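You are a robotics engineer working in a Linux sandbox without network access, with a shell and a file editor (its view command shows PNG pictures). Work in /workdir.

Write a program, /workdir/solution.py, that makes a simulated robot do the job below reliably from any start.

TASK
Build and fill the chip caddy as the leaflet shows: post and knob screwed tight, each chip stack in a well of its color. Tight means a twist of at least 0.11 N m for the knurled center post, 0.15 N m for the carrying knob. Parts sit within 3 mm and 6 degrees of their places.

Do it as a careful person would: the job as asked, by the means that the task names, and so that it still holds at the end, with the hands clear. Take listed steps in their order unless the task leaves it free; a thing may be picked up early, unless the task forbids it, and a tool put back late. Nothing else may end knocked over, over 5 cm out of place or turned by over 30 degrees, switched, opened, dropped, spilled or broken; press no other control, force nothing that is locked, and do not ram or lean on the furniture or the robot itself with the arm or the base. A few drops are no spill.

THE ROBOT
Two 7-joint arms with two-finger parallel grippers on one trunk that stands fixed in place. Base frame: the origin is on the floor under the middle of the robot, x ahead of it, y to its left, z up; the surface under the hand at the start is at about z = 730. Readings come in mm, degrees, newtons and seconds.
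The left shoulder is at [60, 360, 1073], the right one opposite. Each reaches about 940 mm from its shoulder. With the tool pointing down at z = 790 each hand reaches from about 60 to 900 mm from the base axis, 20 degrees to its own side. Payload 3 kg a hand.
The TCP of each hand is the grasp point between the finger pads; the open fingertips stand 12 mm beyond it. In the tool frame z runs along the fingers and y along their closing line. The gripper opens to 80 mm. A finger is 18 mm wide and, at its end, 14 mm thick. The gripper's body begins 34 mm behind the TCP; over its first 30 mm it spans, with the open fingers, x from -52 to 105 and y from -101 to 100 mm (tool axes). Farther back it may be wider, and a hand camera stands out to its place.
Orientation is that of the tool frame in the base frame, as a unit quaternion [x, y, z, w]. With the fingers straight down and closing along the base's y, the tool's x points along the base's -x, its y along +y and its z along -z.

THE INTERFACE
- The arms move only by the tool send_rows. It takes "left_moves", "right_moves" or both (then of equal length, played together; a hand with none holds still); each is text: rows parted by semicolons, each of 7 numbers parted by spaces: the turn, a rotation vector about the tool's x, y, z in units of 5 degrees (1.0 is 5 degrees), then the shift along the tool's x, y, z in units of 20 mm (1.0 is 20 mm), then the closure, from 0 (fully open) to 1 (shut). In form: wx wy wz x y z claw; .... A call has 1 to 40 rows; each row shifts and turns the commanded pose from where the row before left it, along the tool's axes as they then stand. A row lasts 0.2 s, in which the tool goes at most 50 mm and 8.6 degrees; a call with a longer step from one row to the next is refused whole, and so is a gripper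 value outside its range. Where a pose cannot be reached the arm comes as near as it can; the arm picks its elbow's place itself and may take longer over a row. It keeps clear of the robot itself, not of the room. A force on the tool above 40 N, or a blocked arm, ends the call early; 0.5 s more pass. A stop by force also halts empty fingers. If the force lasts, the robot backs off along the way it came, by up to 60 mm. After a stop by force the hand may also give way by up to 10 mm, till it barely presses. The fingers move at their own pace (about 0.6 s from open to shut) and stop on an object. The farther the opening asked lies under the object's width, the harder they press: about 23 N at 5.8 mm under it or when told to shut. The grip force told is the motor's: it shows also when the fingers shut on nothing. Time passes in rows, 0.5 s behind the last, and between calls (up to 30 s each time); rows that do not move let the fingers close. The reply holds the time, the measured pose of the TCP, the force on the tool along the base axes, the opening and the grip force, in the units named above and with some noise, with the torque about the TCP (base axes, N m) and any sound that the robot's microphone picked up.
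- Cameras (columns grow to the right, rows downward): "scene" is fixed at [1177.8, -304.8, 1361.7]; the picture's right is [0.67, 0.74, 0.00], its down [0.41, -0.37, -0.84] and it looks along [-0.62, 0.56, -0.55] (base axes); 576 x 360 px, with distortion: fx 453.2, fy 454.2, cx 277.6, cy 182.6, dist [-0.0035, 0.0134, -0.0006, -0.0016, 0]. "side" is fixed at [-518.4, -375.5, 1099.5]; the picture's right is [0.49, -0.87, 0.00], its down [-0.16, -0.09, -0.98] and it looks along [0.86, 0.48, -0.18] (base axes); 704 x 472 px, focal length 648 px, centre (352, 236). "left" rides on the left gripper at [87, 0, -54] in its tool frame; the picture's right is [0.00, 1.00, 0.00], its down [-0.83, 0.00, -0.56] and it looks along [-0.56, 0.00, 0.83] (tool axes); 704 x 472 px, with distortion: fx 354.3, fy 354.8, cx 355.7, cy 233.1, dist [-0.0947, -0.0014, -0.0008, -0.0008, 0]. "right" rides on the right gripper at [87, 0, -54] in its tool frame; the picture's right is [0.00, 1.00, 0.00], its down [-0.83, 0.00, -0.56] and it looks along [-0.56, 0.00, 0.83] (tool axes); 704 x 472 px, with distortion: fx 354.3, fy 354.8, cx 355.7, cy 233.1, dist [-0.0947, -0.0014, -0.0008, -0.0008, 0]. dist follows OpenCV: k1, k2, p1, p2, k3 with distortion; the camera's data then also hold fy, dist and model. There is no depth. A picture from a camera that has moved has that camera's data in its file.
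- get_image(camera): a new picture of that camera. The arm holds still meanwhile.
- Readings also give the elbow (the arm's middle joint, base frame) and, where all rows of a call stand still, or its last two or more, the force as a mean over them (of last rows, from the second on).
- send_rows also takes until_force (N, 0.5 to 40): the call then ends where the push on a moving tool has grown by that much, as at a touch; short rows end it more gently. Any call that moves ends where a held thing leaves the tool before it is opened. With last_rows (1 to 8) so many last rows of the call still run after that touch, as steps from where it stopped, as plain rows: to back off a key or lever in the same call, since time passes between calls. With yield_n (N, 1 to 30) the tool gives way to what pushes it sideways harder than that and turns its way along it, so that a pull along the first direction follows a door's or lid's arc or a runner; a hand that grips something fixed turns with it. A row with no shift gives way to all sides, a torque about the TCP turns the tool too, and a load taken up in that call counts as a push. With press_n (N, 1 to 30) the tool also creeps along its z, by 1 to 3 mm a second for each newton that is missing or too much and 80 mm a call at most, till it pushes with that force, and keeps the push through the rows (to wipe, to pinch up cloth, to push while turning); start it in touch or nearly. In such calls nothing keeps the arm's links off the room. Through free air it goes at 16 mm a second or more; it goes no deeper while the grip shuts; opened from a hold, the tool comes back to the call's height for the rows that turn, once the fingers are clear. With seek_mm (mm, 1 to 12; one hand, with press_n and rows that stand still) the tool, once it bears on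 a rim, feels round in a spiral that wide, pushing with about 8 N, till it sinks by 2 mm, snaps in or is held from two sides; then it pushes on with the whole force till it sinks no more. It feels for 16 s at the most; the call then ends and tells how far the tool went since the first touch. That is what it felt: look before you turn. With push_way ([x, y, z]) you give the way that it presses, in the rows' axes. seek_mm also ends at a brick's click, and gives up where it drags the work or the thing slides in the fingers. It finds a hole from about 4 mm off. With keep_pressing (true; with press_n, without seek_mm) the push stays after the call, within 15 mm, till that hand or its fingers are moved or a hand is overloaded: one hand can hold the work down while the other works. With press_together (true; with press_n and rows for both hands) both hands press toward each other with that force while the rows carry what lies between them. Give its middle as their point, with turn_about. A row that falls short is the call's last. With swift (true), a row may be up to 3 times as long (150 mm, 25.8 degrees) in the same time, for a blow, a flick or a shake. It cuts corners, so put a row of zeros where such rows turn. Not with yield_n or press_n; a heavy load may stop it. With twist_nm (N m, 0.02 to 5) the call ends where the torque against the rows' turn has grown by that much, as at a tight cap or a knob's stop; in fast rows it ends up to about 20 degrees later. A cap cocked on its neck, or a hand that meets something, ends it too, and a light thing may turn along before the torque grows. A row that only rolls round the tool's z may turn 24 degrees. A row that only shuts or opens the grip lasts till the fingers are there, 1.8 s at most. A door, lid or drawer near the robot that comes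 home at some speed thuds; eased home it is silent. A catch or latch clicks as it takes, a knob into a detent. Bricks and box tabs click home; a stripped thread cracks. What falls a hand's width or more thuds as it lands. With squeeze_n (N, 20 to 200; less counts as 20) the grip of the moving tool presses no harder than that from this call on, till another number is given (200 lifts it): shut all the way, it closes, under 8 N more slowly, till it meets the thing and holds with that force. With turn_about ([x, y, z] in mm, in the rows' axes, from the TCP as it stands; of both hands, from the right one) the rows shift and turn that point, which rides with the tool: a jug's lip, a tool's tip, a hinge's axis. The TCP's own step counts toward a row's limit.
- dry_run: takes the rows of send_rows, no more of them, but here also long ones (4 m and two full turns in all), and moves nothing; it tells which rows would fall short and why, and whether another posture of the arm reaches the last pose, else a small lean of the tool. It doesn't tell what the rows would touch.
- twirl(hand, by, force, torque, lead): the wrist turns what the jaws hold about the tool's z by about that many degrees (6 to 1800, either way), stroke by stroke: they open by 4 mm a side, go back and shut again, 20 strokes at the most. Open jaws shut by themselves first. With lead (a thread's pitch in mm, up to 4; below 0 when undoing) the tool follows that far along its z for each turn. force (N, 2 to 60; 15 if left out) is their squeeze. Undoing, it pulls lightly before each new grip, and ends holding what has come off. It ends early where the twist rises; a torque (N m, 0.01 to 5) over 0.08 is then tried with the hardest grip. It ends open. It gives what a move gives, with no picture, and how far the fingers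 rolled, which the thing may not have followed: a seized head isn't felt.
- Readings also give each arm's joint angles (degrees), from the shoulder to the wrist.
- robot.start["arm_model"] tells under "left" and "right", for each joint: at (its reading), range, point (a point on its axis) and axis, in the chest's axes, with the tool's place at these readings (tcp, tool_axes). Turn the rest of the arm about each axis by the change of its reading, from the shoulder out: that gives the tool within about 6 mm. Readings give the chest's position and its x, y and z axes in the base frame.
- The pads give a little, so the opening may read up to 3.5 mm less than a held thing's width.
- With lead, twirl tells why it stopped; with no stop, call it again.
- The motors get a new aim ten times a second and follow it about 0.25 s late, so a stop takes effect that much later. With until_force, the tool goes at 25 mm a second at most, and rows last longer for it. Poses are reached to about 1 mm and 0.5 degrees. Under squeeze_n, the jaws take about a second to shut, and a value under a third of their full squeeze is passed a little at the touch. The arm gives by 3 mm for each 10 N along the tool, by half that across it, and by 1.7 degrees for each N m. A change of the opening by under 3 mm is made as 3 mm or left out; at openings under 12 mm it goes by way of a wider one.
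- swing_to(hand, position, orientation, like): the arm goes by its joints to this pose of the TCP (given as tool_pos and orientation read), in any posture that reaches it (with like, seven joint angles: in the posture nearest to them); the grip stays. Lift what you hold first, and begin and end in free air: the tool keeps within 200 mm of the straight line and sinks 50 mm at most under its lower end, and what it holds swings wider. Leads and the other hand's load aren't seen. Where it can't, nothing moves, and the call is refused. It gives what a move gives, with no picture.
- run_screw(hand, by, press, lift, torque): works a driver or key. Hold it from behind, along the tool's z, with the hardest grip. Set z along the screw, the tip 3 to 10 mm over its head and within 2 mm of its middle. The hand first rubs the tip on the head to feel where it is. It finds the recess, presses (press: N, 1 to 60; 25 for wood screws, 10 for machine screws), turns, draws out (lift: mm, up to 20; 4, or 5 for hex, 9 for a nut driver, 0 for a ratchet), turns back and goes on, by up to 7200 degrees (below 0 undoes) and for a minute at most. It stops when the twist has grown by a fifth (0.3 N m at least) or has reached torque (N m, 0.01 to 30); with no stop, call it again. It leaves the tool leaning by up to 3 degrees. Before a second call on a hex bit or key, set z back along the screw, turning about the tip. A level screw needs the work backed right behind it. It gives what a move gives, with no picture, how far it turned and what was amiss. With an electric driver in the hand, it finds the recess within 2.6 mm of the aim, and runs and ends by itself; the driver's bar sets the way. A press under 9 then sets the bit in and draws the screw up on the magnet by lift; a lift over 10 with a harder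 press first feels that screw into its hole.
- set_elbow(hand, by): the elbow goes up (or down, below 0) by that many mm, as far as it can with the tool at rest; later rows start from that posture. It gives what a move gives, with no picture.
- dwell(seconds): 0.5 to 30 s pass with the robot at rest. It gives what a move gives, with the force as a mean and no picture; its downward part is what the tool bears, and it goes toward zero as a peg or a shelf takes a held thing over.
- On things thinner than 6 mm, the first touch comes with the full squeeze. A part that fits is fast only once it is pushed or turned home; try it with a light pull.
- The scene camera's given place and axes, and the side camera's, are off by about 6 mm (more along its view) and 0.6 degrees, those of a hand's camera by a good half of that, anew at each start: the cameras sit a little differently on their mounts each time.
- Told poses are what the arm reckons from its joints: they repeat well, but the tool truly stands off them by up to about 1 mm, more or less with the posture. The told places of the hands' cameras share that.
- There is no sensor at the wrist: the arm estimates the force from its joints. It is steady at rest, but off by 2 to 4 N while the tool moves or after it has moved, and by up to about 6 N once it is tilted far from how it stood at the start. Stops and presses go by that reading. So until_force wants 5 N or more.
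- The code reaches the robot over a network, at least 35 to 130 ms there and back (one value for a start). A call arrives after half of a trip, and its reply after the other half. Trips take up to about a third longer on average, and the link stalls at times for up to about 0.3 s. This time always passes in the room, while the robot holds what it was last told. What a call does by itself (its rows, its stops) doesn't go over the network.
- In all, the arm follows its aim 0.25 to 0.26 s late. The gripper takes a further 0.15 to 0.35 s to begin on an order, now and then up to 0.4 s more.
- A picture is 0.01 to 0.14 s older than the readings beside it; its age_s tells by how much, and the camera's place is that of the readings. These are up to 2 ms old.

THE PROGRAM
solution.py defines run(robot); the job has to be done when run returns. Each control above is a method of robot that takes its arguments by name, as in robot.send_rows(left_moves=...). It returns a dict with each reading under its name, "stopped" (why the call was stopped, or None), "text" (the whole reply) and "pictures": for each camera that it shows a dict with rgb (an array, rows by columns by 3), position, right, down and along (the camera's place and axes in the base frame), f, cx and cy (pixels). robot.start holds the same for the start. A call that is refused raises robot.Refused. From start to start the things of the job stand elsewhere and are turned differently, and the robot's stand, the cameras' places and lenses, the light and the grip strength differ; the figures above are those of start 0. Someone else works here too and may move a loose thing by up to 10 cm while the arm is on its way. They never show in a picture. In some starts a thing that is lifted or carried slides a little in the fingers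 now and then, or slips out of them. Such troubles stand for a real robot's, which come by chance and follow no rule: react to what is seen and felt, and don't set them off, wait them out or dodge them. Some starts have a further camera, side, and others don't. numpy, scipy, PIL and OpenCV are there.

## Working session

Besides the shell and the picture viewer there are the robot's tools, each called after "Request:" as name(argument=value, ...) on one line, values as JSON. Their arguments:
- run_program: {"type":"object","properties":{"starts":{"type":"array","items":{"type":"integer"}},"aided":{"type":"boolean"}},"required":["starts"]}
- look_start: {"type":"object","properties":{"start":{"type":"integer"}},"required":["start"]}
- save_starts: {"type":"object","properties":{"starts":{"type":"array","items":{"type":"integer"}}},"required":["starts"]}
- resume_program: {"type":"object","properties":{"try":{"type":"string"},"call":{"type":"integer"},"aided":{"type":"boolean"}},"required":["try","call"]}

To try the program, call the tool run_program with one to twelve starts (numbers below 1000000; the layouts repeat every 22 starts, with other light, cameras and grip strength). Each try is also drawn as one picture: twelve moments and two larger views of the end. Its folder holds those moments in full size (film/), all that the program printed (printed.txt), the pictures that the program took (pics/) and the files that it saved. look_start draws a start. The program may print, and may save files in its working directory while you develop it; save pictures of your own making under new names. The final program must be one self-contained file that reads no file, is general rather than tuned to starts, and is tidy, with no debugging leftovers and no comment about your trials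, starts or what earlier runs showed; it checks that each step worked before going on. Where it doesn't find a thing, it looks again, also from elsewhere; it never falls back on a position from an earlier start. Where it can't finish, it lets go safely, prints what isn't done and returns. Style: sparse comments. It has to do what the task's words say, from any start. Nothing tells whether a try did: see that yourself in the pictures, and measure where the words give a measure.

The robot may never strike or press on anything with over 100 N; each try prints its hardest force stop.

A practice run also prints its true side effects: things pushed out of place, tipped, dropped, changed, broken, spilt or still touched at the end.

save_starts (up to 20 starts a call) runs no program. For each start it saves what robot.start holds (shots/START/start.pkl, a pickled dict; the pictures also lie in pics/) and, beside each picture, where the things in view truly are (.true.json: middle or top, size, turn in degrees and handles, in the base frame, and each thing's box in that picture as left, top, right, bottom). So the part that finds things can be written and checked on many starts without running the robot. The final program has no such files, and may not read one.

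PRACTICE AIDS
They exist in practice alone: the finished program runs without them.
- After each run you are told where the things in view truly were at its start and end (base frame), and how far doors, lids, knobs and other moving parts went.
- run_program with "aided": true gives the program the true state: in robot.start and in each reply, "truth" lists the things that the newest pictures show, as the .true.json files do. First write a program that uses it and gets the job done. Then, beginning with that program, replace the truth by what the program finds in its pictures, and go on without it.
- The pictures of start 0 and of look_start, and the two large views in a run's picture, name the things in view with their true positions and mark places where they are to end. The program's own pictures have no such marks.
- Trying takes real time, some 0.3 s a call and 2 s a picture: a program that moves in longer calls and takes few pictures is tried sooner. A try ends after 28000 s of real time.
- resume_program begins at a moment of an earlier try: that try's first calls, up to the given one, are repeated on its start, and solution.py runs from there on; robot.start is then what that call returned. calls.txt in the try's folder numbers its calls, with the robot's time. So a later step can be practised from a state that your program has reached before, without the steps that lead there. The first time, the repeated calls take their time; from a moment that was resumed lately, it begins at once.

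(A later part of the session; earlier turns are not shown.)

```bash
cd /workdir; cat src/10_shapes.py src/55_relief.py; cat dev/t_near.py; cat /tmp/q.py; cat dev/t_state.py
```

```text
# ---------------------------------------------------------------- shapes of the parts

def rod(radius, low, high, at=(0, 0)):
    return [at[0], at[1], low, high, radius, 0]


def block(half_x, half_y, low, high, at=(0, 0)):
    return [at[0], at[1], low, high, half_x, half_y]


def crossings(solids, origin, rays):
    """Where rays enter and leave the side walls, and the end planes, of upright rods and blocks."""
    x, y, low, high, half_x, half_y = solids.T
    dx, dy, dz = np.where(np.abs(rays) < 1e-9, 1e-9, rays).T[..., None]
    x, y = x - origin[0], y - origin[1]
    a, b = dx * dx + dy * dy, x * dx + y * dy
    root = np.sqrt(np.maximum(b * b - a * (x * x + y * y - half_x * half_x), 0))
    enter, leave = (b - root) / a, (b + root) / a
    if half_y.any():
        wide, deep = half_x / np.abs(dx), half_y / np.abs(dy)
        enter = np.where(half_y > 0, np.maximum(x / dx - wide, y / dy - deep), enter)
        leave = np.where(half_y > 0, np.minimum(x / dx + wide, y / dy + deep), leave)
    bottom, top = (low - origin[2]) / dz, (high - origin[2]) / dz
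    return enter, leave, np.minimum(bottom, top), np.maximum(bottom, top)


def rims(solid, step):
    """Points on the sharp edges of a solid, with the edges' directions."""
    x, y, low, high, half_x, half_y = solid
    if not half_y:
        ring = circle(int(np.clip(6.3 * half_x / step, 16, 120)))
        return [np.c_[ring * half_x + (x, y, z), np.cross(UP, ring)] for z in (low, high)]
    half, lines = np.array([half_x, half_y, (high - low) / 2]), []
    for k, way in enumerate(np.eye(3)):
        points = grid(*[span(1.5 - h, h - 1.5, step) if i == k else (-h, h) for i, h in enumerate(half)])
        lines.append(np.c_[points + (x, y, (low + high) / 2), np.tile(way, (len(points), 1))])
    return lines


def filling(solid, step):
    """Points all through a solid, its faces included."""
    x, y, low, high, half_x, half_y = solid
    if half_y:
        flat = grid(span(-half_x, half_x, step), span(-half_y, half_y, step), [0])
    else:
        flat = np.concatenate([r * circle(int(6.3 * r / step) + 1) for r in span(0, half_x, step)])
    return np.concatenate([flat + (x, y, z) for z in span(low, high, step)])


class Shape:
    """A union of upright rods and blocks, less some holes; z is the part's own axis."""

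    def __init__(self, solids, holes=(), step=3.0):
        self.solids, self.holes, self.step = np.array(solids, float), np.array(holes, float), step
        self.edges = np.concatenate([edge for solid in (*solids, *holes) for edge in rims(solid, step)])
        self.low, self.high = self.solids[:, 2].min(), self.solids[:, 3].max()
        self.middle = UP * (self.low + self.high) / 2
        self.reversal = pose(turn(X, 180), 2 * self.middle)
        self.radius = np.hypot(*self.edges[:, :2].T).max()
        self.size = np.linalg.norm(self.edges[:, :3] - self.middle, axis=1).max()

    @cached_property
    def body(self):
        """Points close together on and near the surface."""
        points = np.concatenate([filling(solid, 1.4) for solid in self.solids])
        return points[self.distance(points).min(1) > -1]

    @cached_property
    def core(self):
        """Points spread through the inside."""
        points = np.concatenate([filling(solid, 3.5) for solid in self.solids])
        return points[self.distance(points).min(1) < -1]

    def distance(self, points):
        """How far each point lies outside each solid; below zero within it."""
        x, y, low, high, half_x, half_y = self.solids.T
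        x, y, z = np.abs(points[..., :1] - x), np.abs(points[..., 1:2] - y), points[..., 2:]
        aside = np.where(half_y > 0, np.maximum(x - half_x, y - half_y), np.hypot(x, y) - half_x)
        return np.maximum(aside, np.maximum(low - z, z - high))

    def hit(self, origin, rays):
        """How far along each ray the shape is met."""
        enter, leave, first, last = crossings(self.solids, origin, rays)
        enter = np.maximum(enter, first)
        reach = np.where((enter < np.minimum(leave, last)) & (enter > 0), enter, np.inf).min(1)
        if len(self.holes):
            enter, leave, first, last = crossings(self.holes, origin, rays)
            reach[((enter < first) & (last < leave) & (reach[:, None] > first - 1e-6)).any(1)] = np.inf
        return reach

    def outline(self, eye):
        """Points of the silhouette as seen from the eye, and the directions that lead out of it."""
        edges = [self.edges]
        for x, y, low, high, radius, _ in self.solids[self.solids[:, 5] == 0]:
            toward = np.arctan2(eye[1] - y, eye[0] - x)
            aside = np.arccos(radius / max(np.hypot(eye[0] - x, eye[1] - y), radius))
            for a in (toward - aside, toward + aside):
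                limb = grid([x + radius * np.cos(a)], [y + radius * np.sin(a)],
                            span(low + 0.7, high - 0.7, self.step * 0.7))
                edges.append(np.c_[limb, np.tile(UP, (len(limb), 1))])
        points, tangents = np.hsplit(np.concatenate(edges), 2)
        across = unit(np.cross(points - eye, tangents))
        ahead, behind = (np.isfinite(self.hit(eye, points - eye + side * across)) for side in (0.2, -0.2))
        return points[ahead != behind], np.where(behind[:, None], across, -across)[ahead != behind]


WELLS = list(zip(["white", "red", "green", "blue"] * 2, 78 * circle(8)))
SOCKETS = 95 * circle(4, 22.5)
POCKETS = 29.7 * circle(2, 90)
MAT, BASE_HEIGHT, WELL_DEPTH, POCKET_DEPTH, SOCKET_DEPTH, PLATE_LEVEL = 9.0, 20.0, 8.4, 8.4, 6.2, 36.8

BASE = Shape([rod(108, -BASE_HEIGHT, 0), rod(3.7, 0, 13)],
             [rod(20.4, -WELL_DEPTH, 0, at) for _, at in WELLS], step=4)
PLATE = Shape([rod(107.5, 0, 5), rod(11, 5, 24)],
              [rod(20.7, 0, 5, at) for _, at in WELLS] + [rod(4.5, 0, 5, at) for at in SOCKETS]
              + [block(30.5, 10.2, 0, 5, at) for at in POCKETS], step=5)
POST = Shape([rod(11.7, 0, 34.5), rod(3.8, 34.5, 69)], step=2)
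PILLAR = Shape([rod(3.75, 0, 8), rod(6.75, 8, 43), rod(3.75, 43, 51)], step=1.6)
KNOB = Shape([rod(10.7, 0, 13), rod(7.5, 13, 41), rod(14, 42.5, 46), rod(18.7, 46, 61), rod(13, 61, 64)], step=2)
STACK = Shape([rod(19.5, 0, 83)])
DECK = Shape([block(29, 9, 0, 89)])

# Sections of a finger along the tool's z: z, half width, inner and outer face from the half opening.
FINGER = [(12, 9, 0, 14), (-5, 9, 0, 14), (-5.1, 9, 7, 14), (-23, 11, 10, 25), (-36, 14, 4, 30)]
PAD, PAD_MIDDLE = 8.5, 3.5  # half the size of a finger's pad, and its place along the tool


class Part:
    """A part of the caddy, where it was last seen; its seat is its pose on the base, once it is there."""

    def __init__(self, name, place, seat=None):
        self.name, self.place, self.seat = name, place, seat
        self.shape, self.materials = KINDS[name][:2]
        self.quality, self.dropped = 0.0, False

    @property
    def centre(self):
        return carry(self.place, self.shape.middle[None])[0]

    @property
    def tilt(self):
        return angle(self.place[:3, 2], UP)

    @property
    def lowest(self):
        return carry(self.place, self.shape.edges[:, :3])[:, 2].min()

    @property
    def body(self):
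        return carry(self.place, self.shape.body)

    @property
    def reversible(self):
        return self.shape in (PILLAR, STACK, DECK)

    def put_upright(self):
        """Names the lower end of a part whose ends are alike its foot."""
        if self.reversible and self.tilt > 140:
            self.place = self.place @ self.shape.reversal

    def offset(self, place):
        """How far the part's middle is from where it would be at this place, and by what angle it is turned."""
        own, other = self.place[:3, :3], place[:3, :3]
        swing = angle(own[:, 2], other[:, 2])
        if self.shape in (DECK, PLATE):
            swing = max(swing, 90 - abs(90 - angle(own[:, 0], other[:, 0])))
        return np.array([np.linalg.norm(self.centre - carry(place, self.shape.middle[None])[0]), swing])

    def distance(self, points):
        return self.shape.distance(carry(inverse(self.place), points)).min(-1)

    def overlaps(self, other):
        return np.mean(other.distance(carry(self.place, self.shape.core)) < 0) > 0.15


# Shape, the material of each of its solids, and how many there are.
KINDS = {"base": (BASE, ["wood", "brass"], 1), "plate": (PLATE, ["black"] * 2, 1),
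         **{f"{colour} stack": (STACK, [colour], 2) for colour in ("red", "green", "blue", "white")},
         "deck": (DECK, ["purple"], 2), "knob": (KNOB, ["brass"] * 2 + ["wood"] * 3, 1),
         "post": (POST, ["brass"] * 2, 1), "pillar": (PILLAR, ["brass"] * 3, 4)}
# ---------------------------------------------------------------- what is in the way

SHEET_HEIGHT = 275


def stereo_points(views, ground):
    """Points of the room on which the pictures of neighbouring views agree, with the view they come from."""
    lens = np.array([[88.0, 0, 96], [0, 88, 62], [0, 0, 1]])
    finer = np.diag([3, 3, 1]) @ lens
    images = []
    for view in views:
        rays = np.c_[grid(range(372), range(576))[:, ::-1], np.ones(372 * 576)] @ np.linalg.inv(finer).T
        light = np.log(view.smooth.mean(2) + 8)
        detail = (cv2.GaussianBlur(light, (0, 0), 1.1) - cv2.GaussianBlur(light, (0, 0), 5)) * view.open
        images.append(sample(detail, view.project(carry(view.place, 100 * rays).reshape(372, 576, 3))))
    pixels = np.c_[grid(range(124), range(192))[:, ::-1], np.ones(124 * 192)]
    points = []
    for k, view in enumerate(views):
        own = images[k][::3, ::3]
        power = cv2.blur(own * own, (5, 5)) + 2e-5
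        to_rays = view.place[:3, :3] @ np.linalg.inv(lens)
        drops = -1 / np.linspace(1 / (view.eye[2] - ground + 15), 1 / 90, 230)
        nearest = np.argsort([np.linalg.norm(other.eye - view.eye) for other in views])[1:4]
        scores = np.zeros((len(nearest), len(drops), *own.shape), np.float32)
        for score, j in zip(scores, nearest):
            for i, drop in enumerate(drops):
                warp = finer @ views[j].place[:3, :3].T @ (np.eye(3) + np.outer(view.eye - views[j].eye, UP) / drop)
                other = cv2.warpPerspective(images[j], warp @ to_rays, own.shape[::-1],
                                            flags=cv2.INTER_LINEAR | cv2.WARP_INVERSE_MAP)
                score[i] = cv2.blur(own * other, (5, 5)) / np.sqrt(power * (cv2.blur(other * other, (5, 5)) + 2e-5))
        agreed = (scores.sum(0) - scores.min(0)) / 2
        rays = pixels @ to_rays.T
        found = view.eye + rays * (drops[agreed.argmax(0).ravel()] / np.minimum(rays[:, 2], -0.01))[:, None]
        points.append(found[agreed.max(0).ravel() > 0.72])
    return points


class Terrain:
    """Height maps of the ground and of the things on it that are no parts of the caddy."""

    CELL = 2.0
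    CORNER = np.array([0.0, -700.0])
    SIZE = (620, 750)

    def __init__(self, views, ground, parts):
        self.xs, self.ys = (corner + self.CELL * np.arange(size) for corner, size in zip(self.CORNER, self.SIZE))
        (mat,), (mat_views,) = share_of(views, plane(self.xs, self.ys, ground + MAT), ["mat"], parts)
        (table,), (table_views,) = share_of(views, plane(self.xs, self.ys, ground), ["table"], parts)
        patches = cv2.morphologyEx(((mat > 0.5) & (mat_views > 2.5)).astype(np.uint8), cv2.MORPH_OPEN, disc(2))
        patches = cv2.morphologyEx(patches, cv2.MORPH_CLOSE, disc(6))
        largest = max(cv2.findContours(patches, cv2.RETR_EXTERNAL, cv2.CHAIN_APPROX_NONE)[0], key=cv2.contourArea)
        corners = np.rint(cv2.boxPoints(cv2.minAreaRect(largest))).astype(np.int32)
        on_mat = cv2.fillConvexPoly(np.zeros(self.SIZE, np.uint8), corners, 1)
        self.level = (ground + MAT * on_mat).astype(np.float32)

        # Low things show as ground that is not bare; what the parts hide counts as bare.
        bare, seen = np.where(on_mat, mat, table), np.where(on_mat, mat_views, table_views)
        rim = cv2.morphologyEx(on_mat, cv2.MORPH_GRADIENT, disc(2)) > 0
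        litter = ramp(bare + 0.9 / seen, 0.6, 0.3) * ~rim
        unfit = (litter > 0.5) | rim | ((on_mat == 0) & (table < 0.4))

        # The black holders on the mat cannot be mistaken for shadows, so they count for more.
        (black,), _ = share_of(views, plane(self.xs, self.ys, ground + MAT + 6), ["black"], parts)
        holders = cv2.morphologyEx(litter * on_mat * ramp(black, 0.5, 0.7), cv2.MORPH_OPEN, disc(1))
        self.litter = (3 * litter + 12 * holders).astype(np.float32)
        firm = cv2.morphologyEx((on_mat | (table > 0.4)).astype(np.uint8), cv2.MORPH_CLOSE, disc(12))
        self.inland, self.room = self.depth_in(firm), self.depth_in(~unfit)
        self.fixed = np.maximum(self.level, self.tall_things(views, ground, parts))

        # Beyond the table's far side there may be a wall.
        self.wall = np.percentile(self.ys[np.nonzero((table > 0.5) & (table_views > 1.5))[1]], 99.9)
        self.fixed[np.ix_(self.xs > TABLE[0, 0], self.ys > self.wall + 20)] = ground + 450

    def cells(self, points):
        index = np.clip(np.rint((points[..., :2] - self.CORNER) / self.CELL), 0, np.array(self.SIZE) - 1).astype(int)
        return index[..., 0], index[..., 1]

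    def depth_in(self, area):
        """How far each cell lies within the area."""
        return cv2.distanceTransform(area.astype(np.uint8), cv2.DIST_L2, 5) * self.CELL

    def stamp(self, heights, points):
        np.maximum.at(heights, self.cells(points), points[:, 2])

    def tall_things(self, views, ground, parts):
        clouds = stereo_points([view for view in views if view.eye[2] > ground + 330], ground)
        clouds = [cloud[cloud[:, 2] > ground + MAT + 12] for cloud in clouds]
        points = np.concatenate(clouds)
        backing = sum(cKDTree(cloud).query(points, distance_upper_bound=5)[0] < 5 for cloud in clouds)
        points = points[backing >= 3]
        points = points[np.min([part.distance(points) for part in parts], 0) > 18]
        heights = np.zeros(self.SIZE, np.float32)
        self.stamp(heights, points)
        _, labels, sizes, _ = cv2.connectedComponentsWithStats(cv2.dilate((heights > 0).astype(np.uint8), disc(4)))
        heights *= sizes[labels, cv2.CC_STAT_AREA] > 600

        # A sloping sheet, such as the leaflet, goes on down to the table and up beyond what was seen.
        floor = plane(self.xs, self.ys, 1)
        for label in np.flatnonzero(sizes[1:, cv2.CC_STAT_AREA] > 600) + 1:
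            own = points[labels[self.cells(points)] == label]
            terms, near = np.c_[own[:, :2], np.ones(len(own))], np.ones(len(own), bool)
            for limit in (40, 20, 12, 8, 6):
                slope = np.linalg.lstsq(terms[near], own[near, 2], rcond=None)[0]
                near = np.abs(terms @ slope - own[:, 2]) < limit
            if near.mean() > 0.5 and 0.7 < np.hypot(*slope[:2]) < 4:
                across = unit(np.cross(UP, slope))
                low, high = np.percentile(own[near] @ across, (0.2, 99.8))
                sheet = np.minimum(floor @ slope + 2, ground + SHEET_HEIGHT)
                within = np.abs(floor @ across - (low + high) / 2) < (high - low) / 2 + 12
                heights = np.maximum(heights, sheet * within)
        return cv2.morphologyEx(heights.astype(np.float32), cv2.MORPH_CLOSE, disc(8))
from t_plan import *
from multiprocessing import Pool
def one(a):
    name,upto=a
    parts,ter,arms=world(32); T=parts[0].place; base=parts[0]; base.seat=np.eye(4)
    seated=[base]+[Part(n,T@l,l) for st in STEPS[:upto] for n,l in st]; room=Room(ter,seated); rng=np.random.default_rng(1); out={}
    for d in (135,150,170,190,215,240):
        cs=[]
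        while len(cs)<30:
            az=rng.uniform(150,390); p=Part(name,pose(turn(UP,rng.uniform(0,360))@turn(X,80 if name=='knob' else 90)))
            spot=T[:3,3]+d*np.array([np.cos(np.radians(az)),np.sin(np.radians(az)),0]); spot[2]=ter.level[ter.cells(spot)]
            p.place=moved(p.place,spot-(*p.centre[:2],p.lowest))
            if np.hypot(*(p.body-T[:3,3])[:,:2].T).min()<108 or ter.room[ter.cells(p.body)].min()<1: 
                if rng.random()<0.002: break
                continue
            cs.append(Access(p,room,arms,True,grasps_of(p.shape,True)).cost)
        cs=np.array(cs); out[d]='%d/%d/%d'%((cs>14).sum(),np.isinf(cs).sum(),len(cs))
    return a,out
for r in Pool(2).imap(one,[('knob',6),('knob',3),('knob',2),('red stack',6),('red stack',4),('deck',3)]): print(r,flush=True)
import sys; sys.path.insert(0,'/workdir/dev')
from load import *
from lib import *
import devtools as D, t_plan
job=D.restore('/tmp/state.pkl'); P=job.planner; k=[p for p in job.parts if p.shape is KNOB][0]
src=P.source(k,True); print(np.sort(src.costs)[:10])
for i in np.argsort(src.costs)[:6]:
    g=src.grasps.poses[i]; print(angle_about(Y,-UP,g[:3,2]).round(),(g@[0,0,3.5,1])[:3].round(),src.costs[i].round(1),src.grasps.costs[i].round(1))
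room=Room(job.terrain,job.parts); h=room.widened[2]; a,b=job.terrain.cells(np.array([[380,-120,0],[800,340,0]]))
im=np.concatenate([heat(h[a[0]:a[1],b[0]:b[1]],725,850),heat(job.terrain.litter[a[0]:a[1],b[0]:b[1]],0,15)],1); save(cv2.resize(im,None,fx=3,fy=3,interpolation=0))
try:
    t=P.next_move([k],job.vacancies(STEPS[-1])); print(t_plan.desc(t),t.target.centre)
except Trouble as e: print(e)
"""State of a run without dev logs, rebuilt from its first survey and a later one."""
from t_watch2 import *
import devtools as D, t_plan
class Rob: pass
def rebuild(run,lo,hi,steps):
    s=int(re.search(r'start(\d+)',run).group(1)); r=Rob(); r.start=pickle.load(open('/workdir/shots/%d/start.pkl'%(s%22),'rb'))
    job=Job(r); arm={'left':job.left,'right':job.right}
    def views(a,b):
        out=[]
        for n,side,f in pics(run):
            if a<=n<=b:
                j=json.load(open(f)); j['rgb']=cv2.imread(f[:-5]+'.png')[:,:,::-1]; out.append(View(j,arm[side]))
        return out
    first=[x for x in pics(run)][:24]; v0=views(1,first[-1][0]); L=[v for v in v0 if v.arm is job.left]; R=[v for v in v0 if v.arm is job.right]
    job.find_caddy(L[:13]); job.calibrate(job.left,L); job.calibrate(job.right,R)
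    for step in STEPS[:steps]: job.parts+=job.vacancies(step)
    job.tight=[p for p in job.parts if p.shape is POST]
    vs=views(lo,hi); job.find_caddy(vs); job.take_stock(vs); job.terrain=Terrain(vs,job.ground,job.parts)
    return job
if __name__=='__main__':
    job=rebuild(sys.argv[1],*map(int,sys.argv[2:5])); os.chdir('/tmp'); D.dump(job,'/tmp/state.pkl')
    for p in job.parts:
        if p.seat is None or p is job.base: print(p.name,p.centre,p.place[:3,2],p.tilt,p.quality)
    print(sum(p.seat is not None for p in job.parts))
```

```bash
cd /workdir; cat dev/t_plan.py; cat dev/devtools.py; cat dev/full.sh dev/res.sh; cat dev/ed.py; cat src/62_route.py; grep -n "def ramp" -A3 src/*.py
```

```text
from load import *
from lib import *
import time
def arms_of(s):
    st=pickle.load(open('/workdir/shots/%d/start.pkl'%(s%22),'rb')); return [Arm(None,x,st) for x in('left','right')]
def desc(t):
    g=t.grasp; return '%s c%.1f lean%.0f h%.0f tilts %.0f/%.0f'%(t.arm.side[0],t.cost,angle_about(Y,-UP,g[:3,2]) if abs(g[1,2])<.01 else angle(-UP,g[:3,2]),(g@[0,0,3.5,1])[2],angle(t.pick[:3,2],-UP),angle(t.put[:3,2],-UP))
def world(s):
    parts=[Part(*p) for p in pickle.load(open('/workdir/dev/found%d.pkl'%s,'rb'))]
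    t=pickle.load(open('/workdir/dev/ter%d.pkl'%s,'rb')); t.wall=t.ys[np.argmax(t.fixed[300]>1100)]; t.inland=t.depth_in(t.firm)
    return parts,t,arms_of(s)
if __name__=='__main__':
  for s in [int(a) for a in sys.argv[1:]] or STARTS:
    parts,ter,arms=world(s); T=parts[0].place; parts[0].seat=np.eye(4); print('==',s)
    st=lambda *k:[(c+' stack',pose(p=a-8.4*UP)) for c,a in WELLS if c in k]
    steps=[[('post',pose(p=(0,0,5)))],[('pillar',pose(p=a-8*UP)) for a in SOCKETS],[('plate',pose(p=35*UP))],[('deck',pose(p=a-8.4*UP)) for a in POCKETS],st('red','white'),st('blue','green'),[('knob',pose(p=63*UP))]]
    t=time.time(); line=''
    for step in steps:
        seats=[Part(n,T@l,l) for n,l in step]; n=0
        while seats and n<12:
            n+=1; t0=time.time()
            cand=[p for p in parts if p.seat is None and any(p.name==x.name for x in seats)]
            try: x=Planner(ter,parts,arms,0).next_move(cand,seats)
            except Trouble as e:
                print('   FAIL',e,[p.centre.round() for p in cand]); parts=[p for p in parts if p not in cand]; break
            if x.cost>6 or x.target.seat is None: print('  ',x.part.name,x.part.centre.round(),'t%.0f'%x.part.tilt,desc(x),'->','seat' if x.target.seat is not None else '%s t%.0f'%(x.target.centre.round(),x.target.tilt),'%.0fs'%(time.time()-t0))
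            else: line+=' %s:%.1f%s'%(x.part.name[:3],x.cost,x.arm.side[0])
            with open('/tmp/joints.txt','a') as f: print(s,x.part.name[:3],*x.pick_joints.round(),*x.put_joints.round(),file=f)
            x.part.place=x.target.place; x.part.seat=x.target.seat
            if x.target in seats: seats.remove(x.target)
    print('  ',line,'%.0fs'%(time.time()-t),flush=True)
import numpy as np, json, time, os, pickle, traceback
import lib
np.set_printoptions(suppress=True,precision=1,linewidth=170)
N=[0]
def log(*a):
    with open('log.txt','a') as f: print(*a,file=f)
def statics():
    d={'shape:'+k:getattr(lib,k) for k in('BASE','PLATE','POST','PILLAR','KNOB','STACK','DECK')}
    d.update({'seat:%d:%d'%(i,j):s for i,st in enumerate(lib.STEPS) for j,(_,s) in enumerate(st)}); return d
def dump(job,path):
    ids={id(v):k for k,v in statics().items()}; ids[id(job.left.robot)]='robot'
    class P(pickle.Pickler):
        def persistent_id(s,o): return ids.get(id(o))
    rd=job.left.readings; pics=rd.pop('pictures'); ter=job.terrain; job.terrain=getattr(ter,'path',None)
    if ter is not None and job.terrain is None:
        ter.path=job.terrain=os.path.abspath('ter%d.pkl'%N[0]); pickle.dump(ter,open(ter.path,'wb'))
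    P(open(path,'wb')).dump((job,N[0])); rd['pictures']=pics; job.terrain=ter
def restore(path,robot=None):
    d=statics(); d['robot']=robot
    class U(pickle.Unpickler):
        def persistent_load(s,k): return d[k]
    job,n=U(open(path,'rb')).load(); N[0]=n
    if job.terrain: job.terrain=upgrade(pickle.load(open(job.terrain,'rb')))
    job.left.readings['pictures']={}
    if job.terrain and not hasattr(job.terrain,'wall'): job.terrain.wall=job.terrain.ys[np.argmax(job.terrain.fixed[300]>1100)]
    job.__dict__.setdefault('bumps',np.zeros((0,3)))
    for p in job.parts: p.place=lib.pose(lib.Rotation.from_matrix(p.place[:3,:3]).as_matrix(),p.place[:3,3])
    for p in job.parts: p.__dict__.setdefault('dropped',False)
    if robot: job.left.readings.update(robot.start)
    return job
def six(T): return np.r_[T[:3,3],lib.rotation_vector(T[:3,:3])]
TRUTH=[]
def instrument():
    orig=lib.Arm.call
    def call(s,control,**a):
        t=time.time(); err=None; r=s.readings
        try: st=orig(s,control,**a)
        except lib.Trouble as e:
            err=e; st=str(e)
        if err is None or 'refused' not in st: N[0]+=1
        o={k:v for k,v in a.items() if not k.endswith('_moves') and k not in('like','orientation','hand','position','camera')}
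        n=sum(v.count(';')+1 for k,v in a.items() if k.endswith('_moves'))
        if control=='get_image':
            if 'truth' in r: TRUTH[:]=r['truth']
            with open('views.jsonl','a') as f: f.write(json.dumps(dict(n=N[0],side=s.side,opening=s.opening,camera=s.camera.tolist(),mount=s.mount.tolist(),white=None if s.white is None else s.white.tolist(),truth=r.get('truth')))+'\n')
            log(f" {N[0]} {s.side[0]} pic")
        else:
            extra=[x[:150] for x in r['text'].split('\n') if x and not x.startswith(('left_','right_','chest','time','left joints','right joints','stopped','truth'))]
            log(f" {N[0]} {s.side[0]} {control[:5]} n{n} {o or ''} t{r['time']:.0f} p={np.array(s.reading('tool_pos'))} {'' if 'until_force' in a or 'press_n' in a or 'squeeze_n' in a or n==1 else 'e=%s q=%s '%(np.rint(s.reading('elbow')).astype(int),np.rint(s.joints).astype(int))}F={s.reading('ft_force')} {'Tz=%s '%s.reading('torque')[2] if 'press_n' in a or 'squeeze_n' in a else ''}w={s.opening}/{s.reading('grip_force')} {(st or '')[:75]} {extra or ''} ({time.time()-t:.0f}s)")
        if err: raise err
        return st
    lib.Arm.call=call
    pic=lib.Arm.picture
    def picture(s):
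        v=pic(s); v.n=N[0]; return v
    lib.Arm.picture=picture
    def note(kind,p,views,before,ok,others):
        tr=[np.array(x['centre'])-p.centre for x in TRUTH if 'centre' in x and x['name'].split()[-1]==p.name.split()[-1] or x['name']=='caddy base'==p.name]
        e=min(tr,key=np.linalg.norm) if tr else ''
        col=lib.colouring(p,views,others) if views and all(v.arm.white is not None for v in views) else -1
        if len(views)<6 or not ok: log(f"   {kind} {p.name} {ok} q{p.quality:.2f} col{col:.2f} c={p.centre} tilt{p.tilt:.1f} moved={p.centre-lib.carry(before,p.shape.middle[None])[0]} {p.offset(before)[1]:.1f}deg err={e}")
        with open('fits.jsonl','a') as f: f.write(json.dumps(dict(kind=kind,name=p.name,views=[v.n for v in views],place=p.place.tolist(),before=before.tolist(),q=p.quality))+'\n')
    J=lib.Job
    def wrap(name,fn):
        o=getattr(J,name); setattr(J,name,lambda s,*a,**k:fn(o,s,*a,**k))
    def is_there(o,s,p,views,d):
        b=p.place; ok=o(s,p,views,d); note('there',p,views,b,ok,s.parts); return ok
    def is_seated(o,s,p,views):
        b=s.base.place@p.seat; ok=o(s,p,views); note('seated',p,views,b,ok,s.parts); return ok
    def track_caddy(o,s,views,d):
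        p=s.guide; b=p.place; ok=o(s,views,d); note('caddy',p,views,b,ok,s.parts); return ok
    def track_load(o,s,view,*a):
        p=view.arm.load; b=p.place; o(s,view,*a); note('load',p,[view],b,True,s.parts)
    def take(o,s,t):
        g=t.grasp
        log(f"TAKE {t.part.name} {t.part.centre} tilt{t.part.tilt:.0f} {t.arm.side} cost{t.cost:.1f} lean{lib.angle_about(lib.Y,-lib.UP,g[:3,2]):.0f} h{(g@[0,0,3.5,1])[2]:.0f} tilts {lib.angle(t.pick[:3,2],-lib.UP):.0f}/{lib.angle(t.put[:3,2],-lib.UP):.0f} -> {'seat' if t.target.seat is not None else 'spot'} {t.target.centre}")
        return o(s,t)
    td=lib.Arm.touch_down; H=[]
    def touch_down(s,*a):
        h=td(s,*a); H.append(h); log(f"   touch {h:.1f}"); return h
    lib.Arm.touch_down=touch_down
    def insert(o,s,arm,tool,*a):
        H.clear(); ok=o(s,arm,tool,*a); log(f"   LOWER {ok} off={arm.pose[:3,3]-tool[:3,3]} {np.array(H)}"); return ok
    def advance(o,s,step):
        dump(s,'ck%d.pkl'%N[0]); log('CHECKPOINT',N[0],'clock %.0f'%(time.time()-T0))
        if STOP(s,step): raise Stop
        try: return o(s,step)
        except (lib.Trouble,ValueError) as e:
            log('TROUBLE',e,[(f.name,f.lineno) for f in traceback.extract_tb(e.__traceback__) if 'lib' in f.filename]); raise
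    def survey(o,s):
        try: o(s); log('SURVEY',N[0],'missing',[n for n in lib.KINDS if s.missing(n)],'seated',sum(p.seat is not None for p in s.parts))
        except (lib.Trouble,ValueError) as e:
            log('TROUBLE survey',e,[(f.name,f.lineno) for f in traceback.extract_tb(e.__traceback__) if 'lib' in f.filename]); raise
    def withdraw(o,s,arm):
        if s.setbacks>MAXSET[0]: raise Stop
        return o(s,arm)
    for k,f in dict(is_there=is_there,is_seated=is_seated,track_caddy=track_caddy,track_load=track_load,take=take,insert=insert,advance=advance,survey=survey,withdraw=withdraw).items(): wrap(k,f)
class Stop(Exception): pass
T0=time.time(); MAXSET=[3]
def STOP(s,step): return False
def upgrade(t):
    if not hasattr(t,'inland'): t.inland=t.depth_in(t.firm)
    return t
#!/bin/bash
# full.sh [maxset] [stopexpr]: solution.py runs the whole job with logging
cat > /workdir/solution.py <<F
import sys; sys.path.insert(0,'/workdir/dev')
import lib, devtools as D
from lib import *
def run(robot):
    D.instrument(); D.STOP=lambda s,step: ${2:-False}; D.MAXSET[0]=${1:-4}
    try: lib.run(robot)
    except D.Stop: print('stopped')
F
cd /workdir; python3 dev/build.py
#!/bin/bash
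# res.sh RUN CK [maxset] [stopexpr]: solution.py resumes from that checkpoint (or runs the whole job from a fresh start)
d=$(ls -d /workdir/runs/$1*)
cat > /workdir/solution.py <<F
import sys; sys.path.insert(0,'/workdir/dev')
import lib, devtools as D
from lib import *
def run(robot):
    D.instrument()
    if robot.start['time']>0:
        D.STOP=lambda s,step: ${4:-False}
        job=D.restore('$d/ck$2.pkl',robot); D.MAXSET[0]=job.setbacks+${3:-1}
    else: job=Job(robot); D.MAXSET[0]=4
    try: job.finish()
    except D.Stop: print('stopped')
F
cd /workdir; python3 dev/build.py
def sub(f,*pairs):
    p='/workdir/src/'+f; s=open(p).read()
    for a,b in pairs:
        assert s.count(a)==1,(f,a,s.count(a)); s=s.replace(a,b)
    open(p,'w').write(s)
# ---------------------------------------------------------------- ways through the air

Stop = namedtuple("Stop", "tool joints")


class Router:
    """Finds stops between which the arm's joints can go straight; each attempt tries other ones."""

    def __init__(self, arm, room, ground, attempt):
        self.arm, self.room, self.ground, self.attempt = arm, room, ground, attempt
        self.points = np.concatenate([HAND[::2], finger_points(round(arm.opening))[::3]])
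        if arm.load:
            self.points = np.concatenate([self.points, carry(inverse(arm.grasp), arm.load.shape.edges[::3, :3])])

    def is_clear(self, start, end):
        count = int(np.abs(end.joints - start.joints).max() / 1.5) + 2
        tools, links = self.arm.linkage.forward(np.linspace(start.joints, end.joints, count))
        path = tools[:, :3, 3]
        stray = np.linalg.norm(np.cross(path - path[0], unit(path[-1] - path[0] + 0.01)), axis=1).max()
        margin, headroom = ((16, 22), (16, 18), (10, 14), (6, 10))[self.attempt]
        return (stray < 160 and path[:, 2].min() > min(path[[0, -1], 2]) - 35 and self.room.admits(links).all()
                and self.room.gap(carry(tools, self.points), margin).min() > headroom)

    def above(self, tool, joints):
        """Stops at and straight above a pose that keep near this posture, the lowest first."""
        stops = []
        for z in np.unique(np.maximum(self.ground + np.array([0, 125, 150, 180, 220, 270, 330]), tool[2, 3])):
            raised = moved(tool, (z - tool[2, 3]) * UP)
            (found,), (cost,) = self.arm.postures(raised[None], self.room, joints, 2)
            if not np.isfinite(cost) or np.abs(found - joints).max() > 60:
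                break
            joints = found
            stops.append(Stop(raised, joints))
        high = [stop for stop in stops if stop.tool[2, 3] > self.ground + 124 + 50 * self.attempt]
        return high or stops[-1:] or [Stop(tool, joints)]

    def waypoints(self, stop, toward):
        """A few stops in open air that have a clear way to this one; later attempts lean toward the other."""
        random = np.random.default_rng(self.attempt)
        places = random.uniform((330, 0, self.ground + 200), (640, 1.1, self.ground + 420), (120, 3))
        tools = pose(turn(UP, random.uniform(0, 360, 120)) @ DOWN, places * (1, self.arm.linkage.shoulder[1], 1))
        near = stop.joints + (toward.joints - stop.joints) * self.attempt / 6
        joints, cost = self.arm.postures(tools, self.room, near, 8)
        stops = (Stop(tools[k], joints[k]) for k in np.argsort(cost) if np.isfinite(cost[k]))
        return list(itertools.islice((other for other in stops if self.is_clear(stop, other)), 8))

    def detours(self, start, end):
        """Routes by way of one or two stops in open air, the shortest first."""
        firsts, lasts = self.waypoints(start, end), self.waypoints(end, start)
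        routes = ([[start, stop, end] for stop in firsts + lasts]
                  + [[start, first, last, end] for first in firsts for last in lasts])
        yield from sorted(routes, key=lambda stops: sum(np.abs(a.joints - b.joints).max() + 20
                                                        for a, b in zip(stops, stops[1:])))

    def route(self, goal, joints):
        starts, ends = self.above(self.arm.pose, self.arm.joints), self.above(goal, joints)
        pairs = [[start or starts[-1], end or ends[-1]] for start, end in itertools.zip_longest(starts, ends)]
        direct = pairs if self.attempt < 2 else ()
        routes = itertools.chain(direct, self.detours(*pairs[:3][-1]), self.detours(*pairs[-1]))
        return next((route for route in routes if all(map(self.is_clear, route, route[1:]))), None)
src/20_view.py:3:def ramp(value, zero, one):
src/20_view.py-4-    return np.clip((value - zero) / (one - zero), 0, 1)
src/20_view.py-5-
src/20_view.py-6-
```

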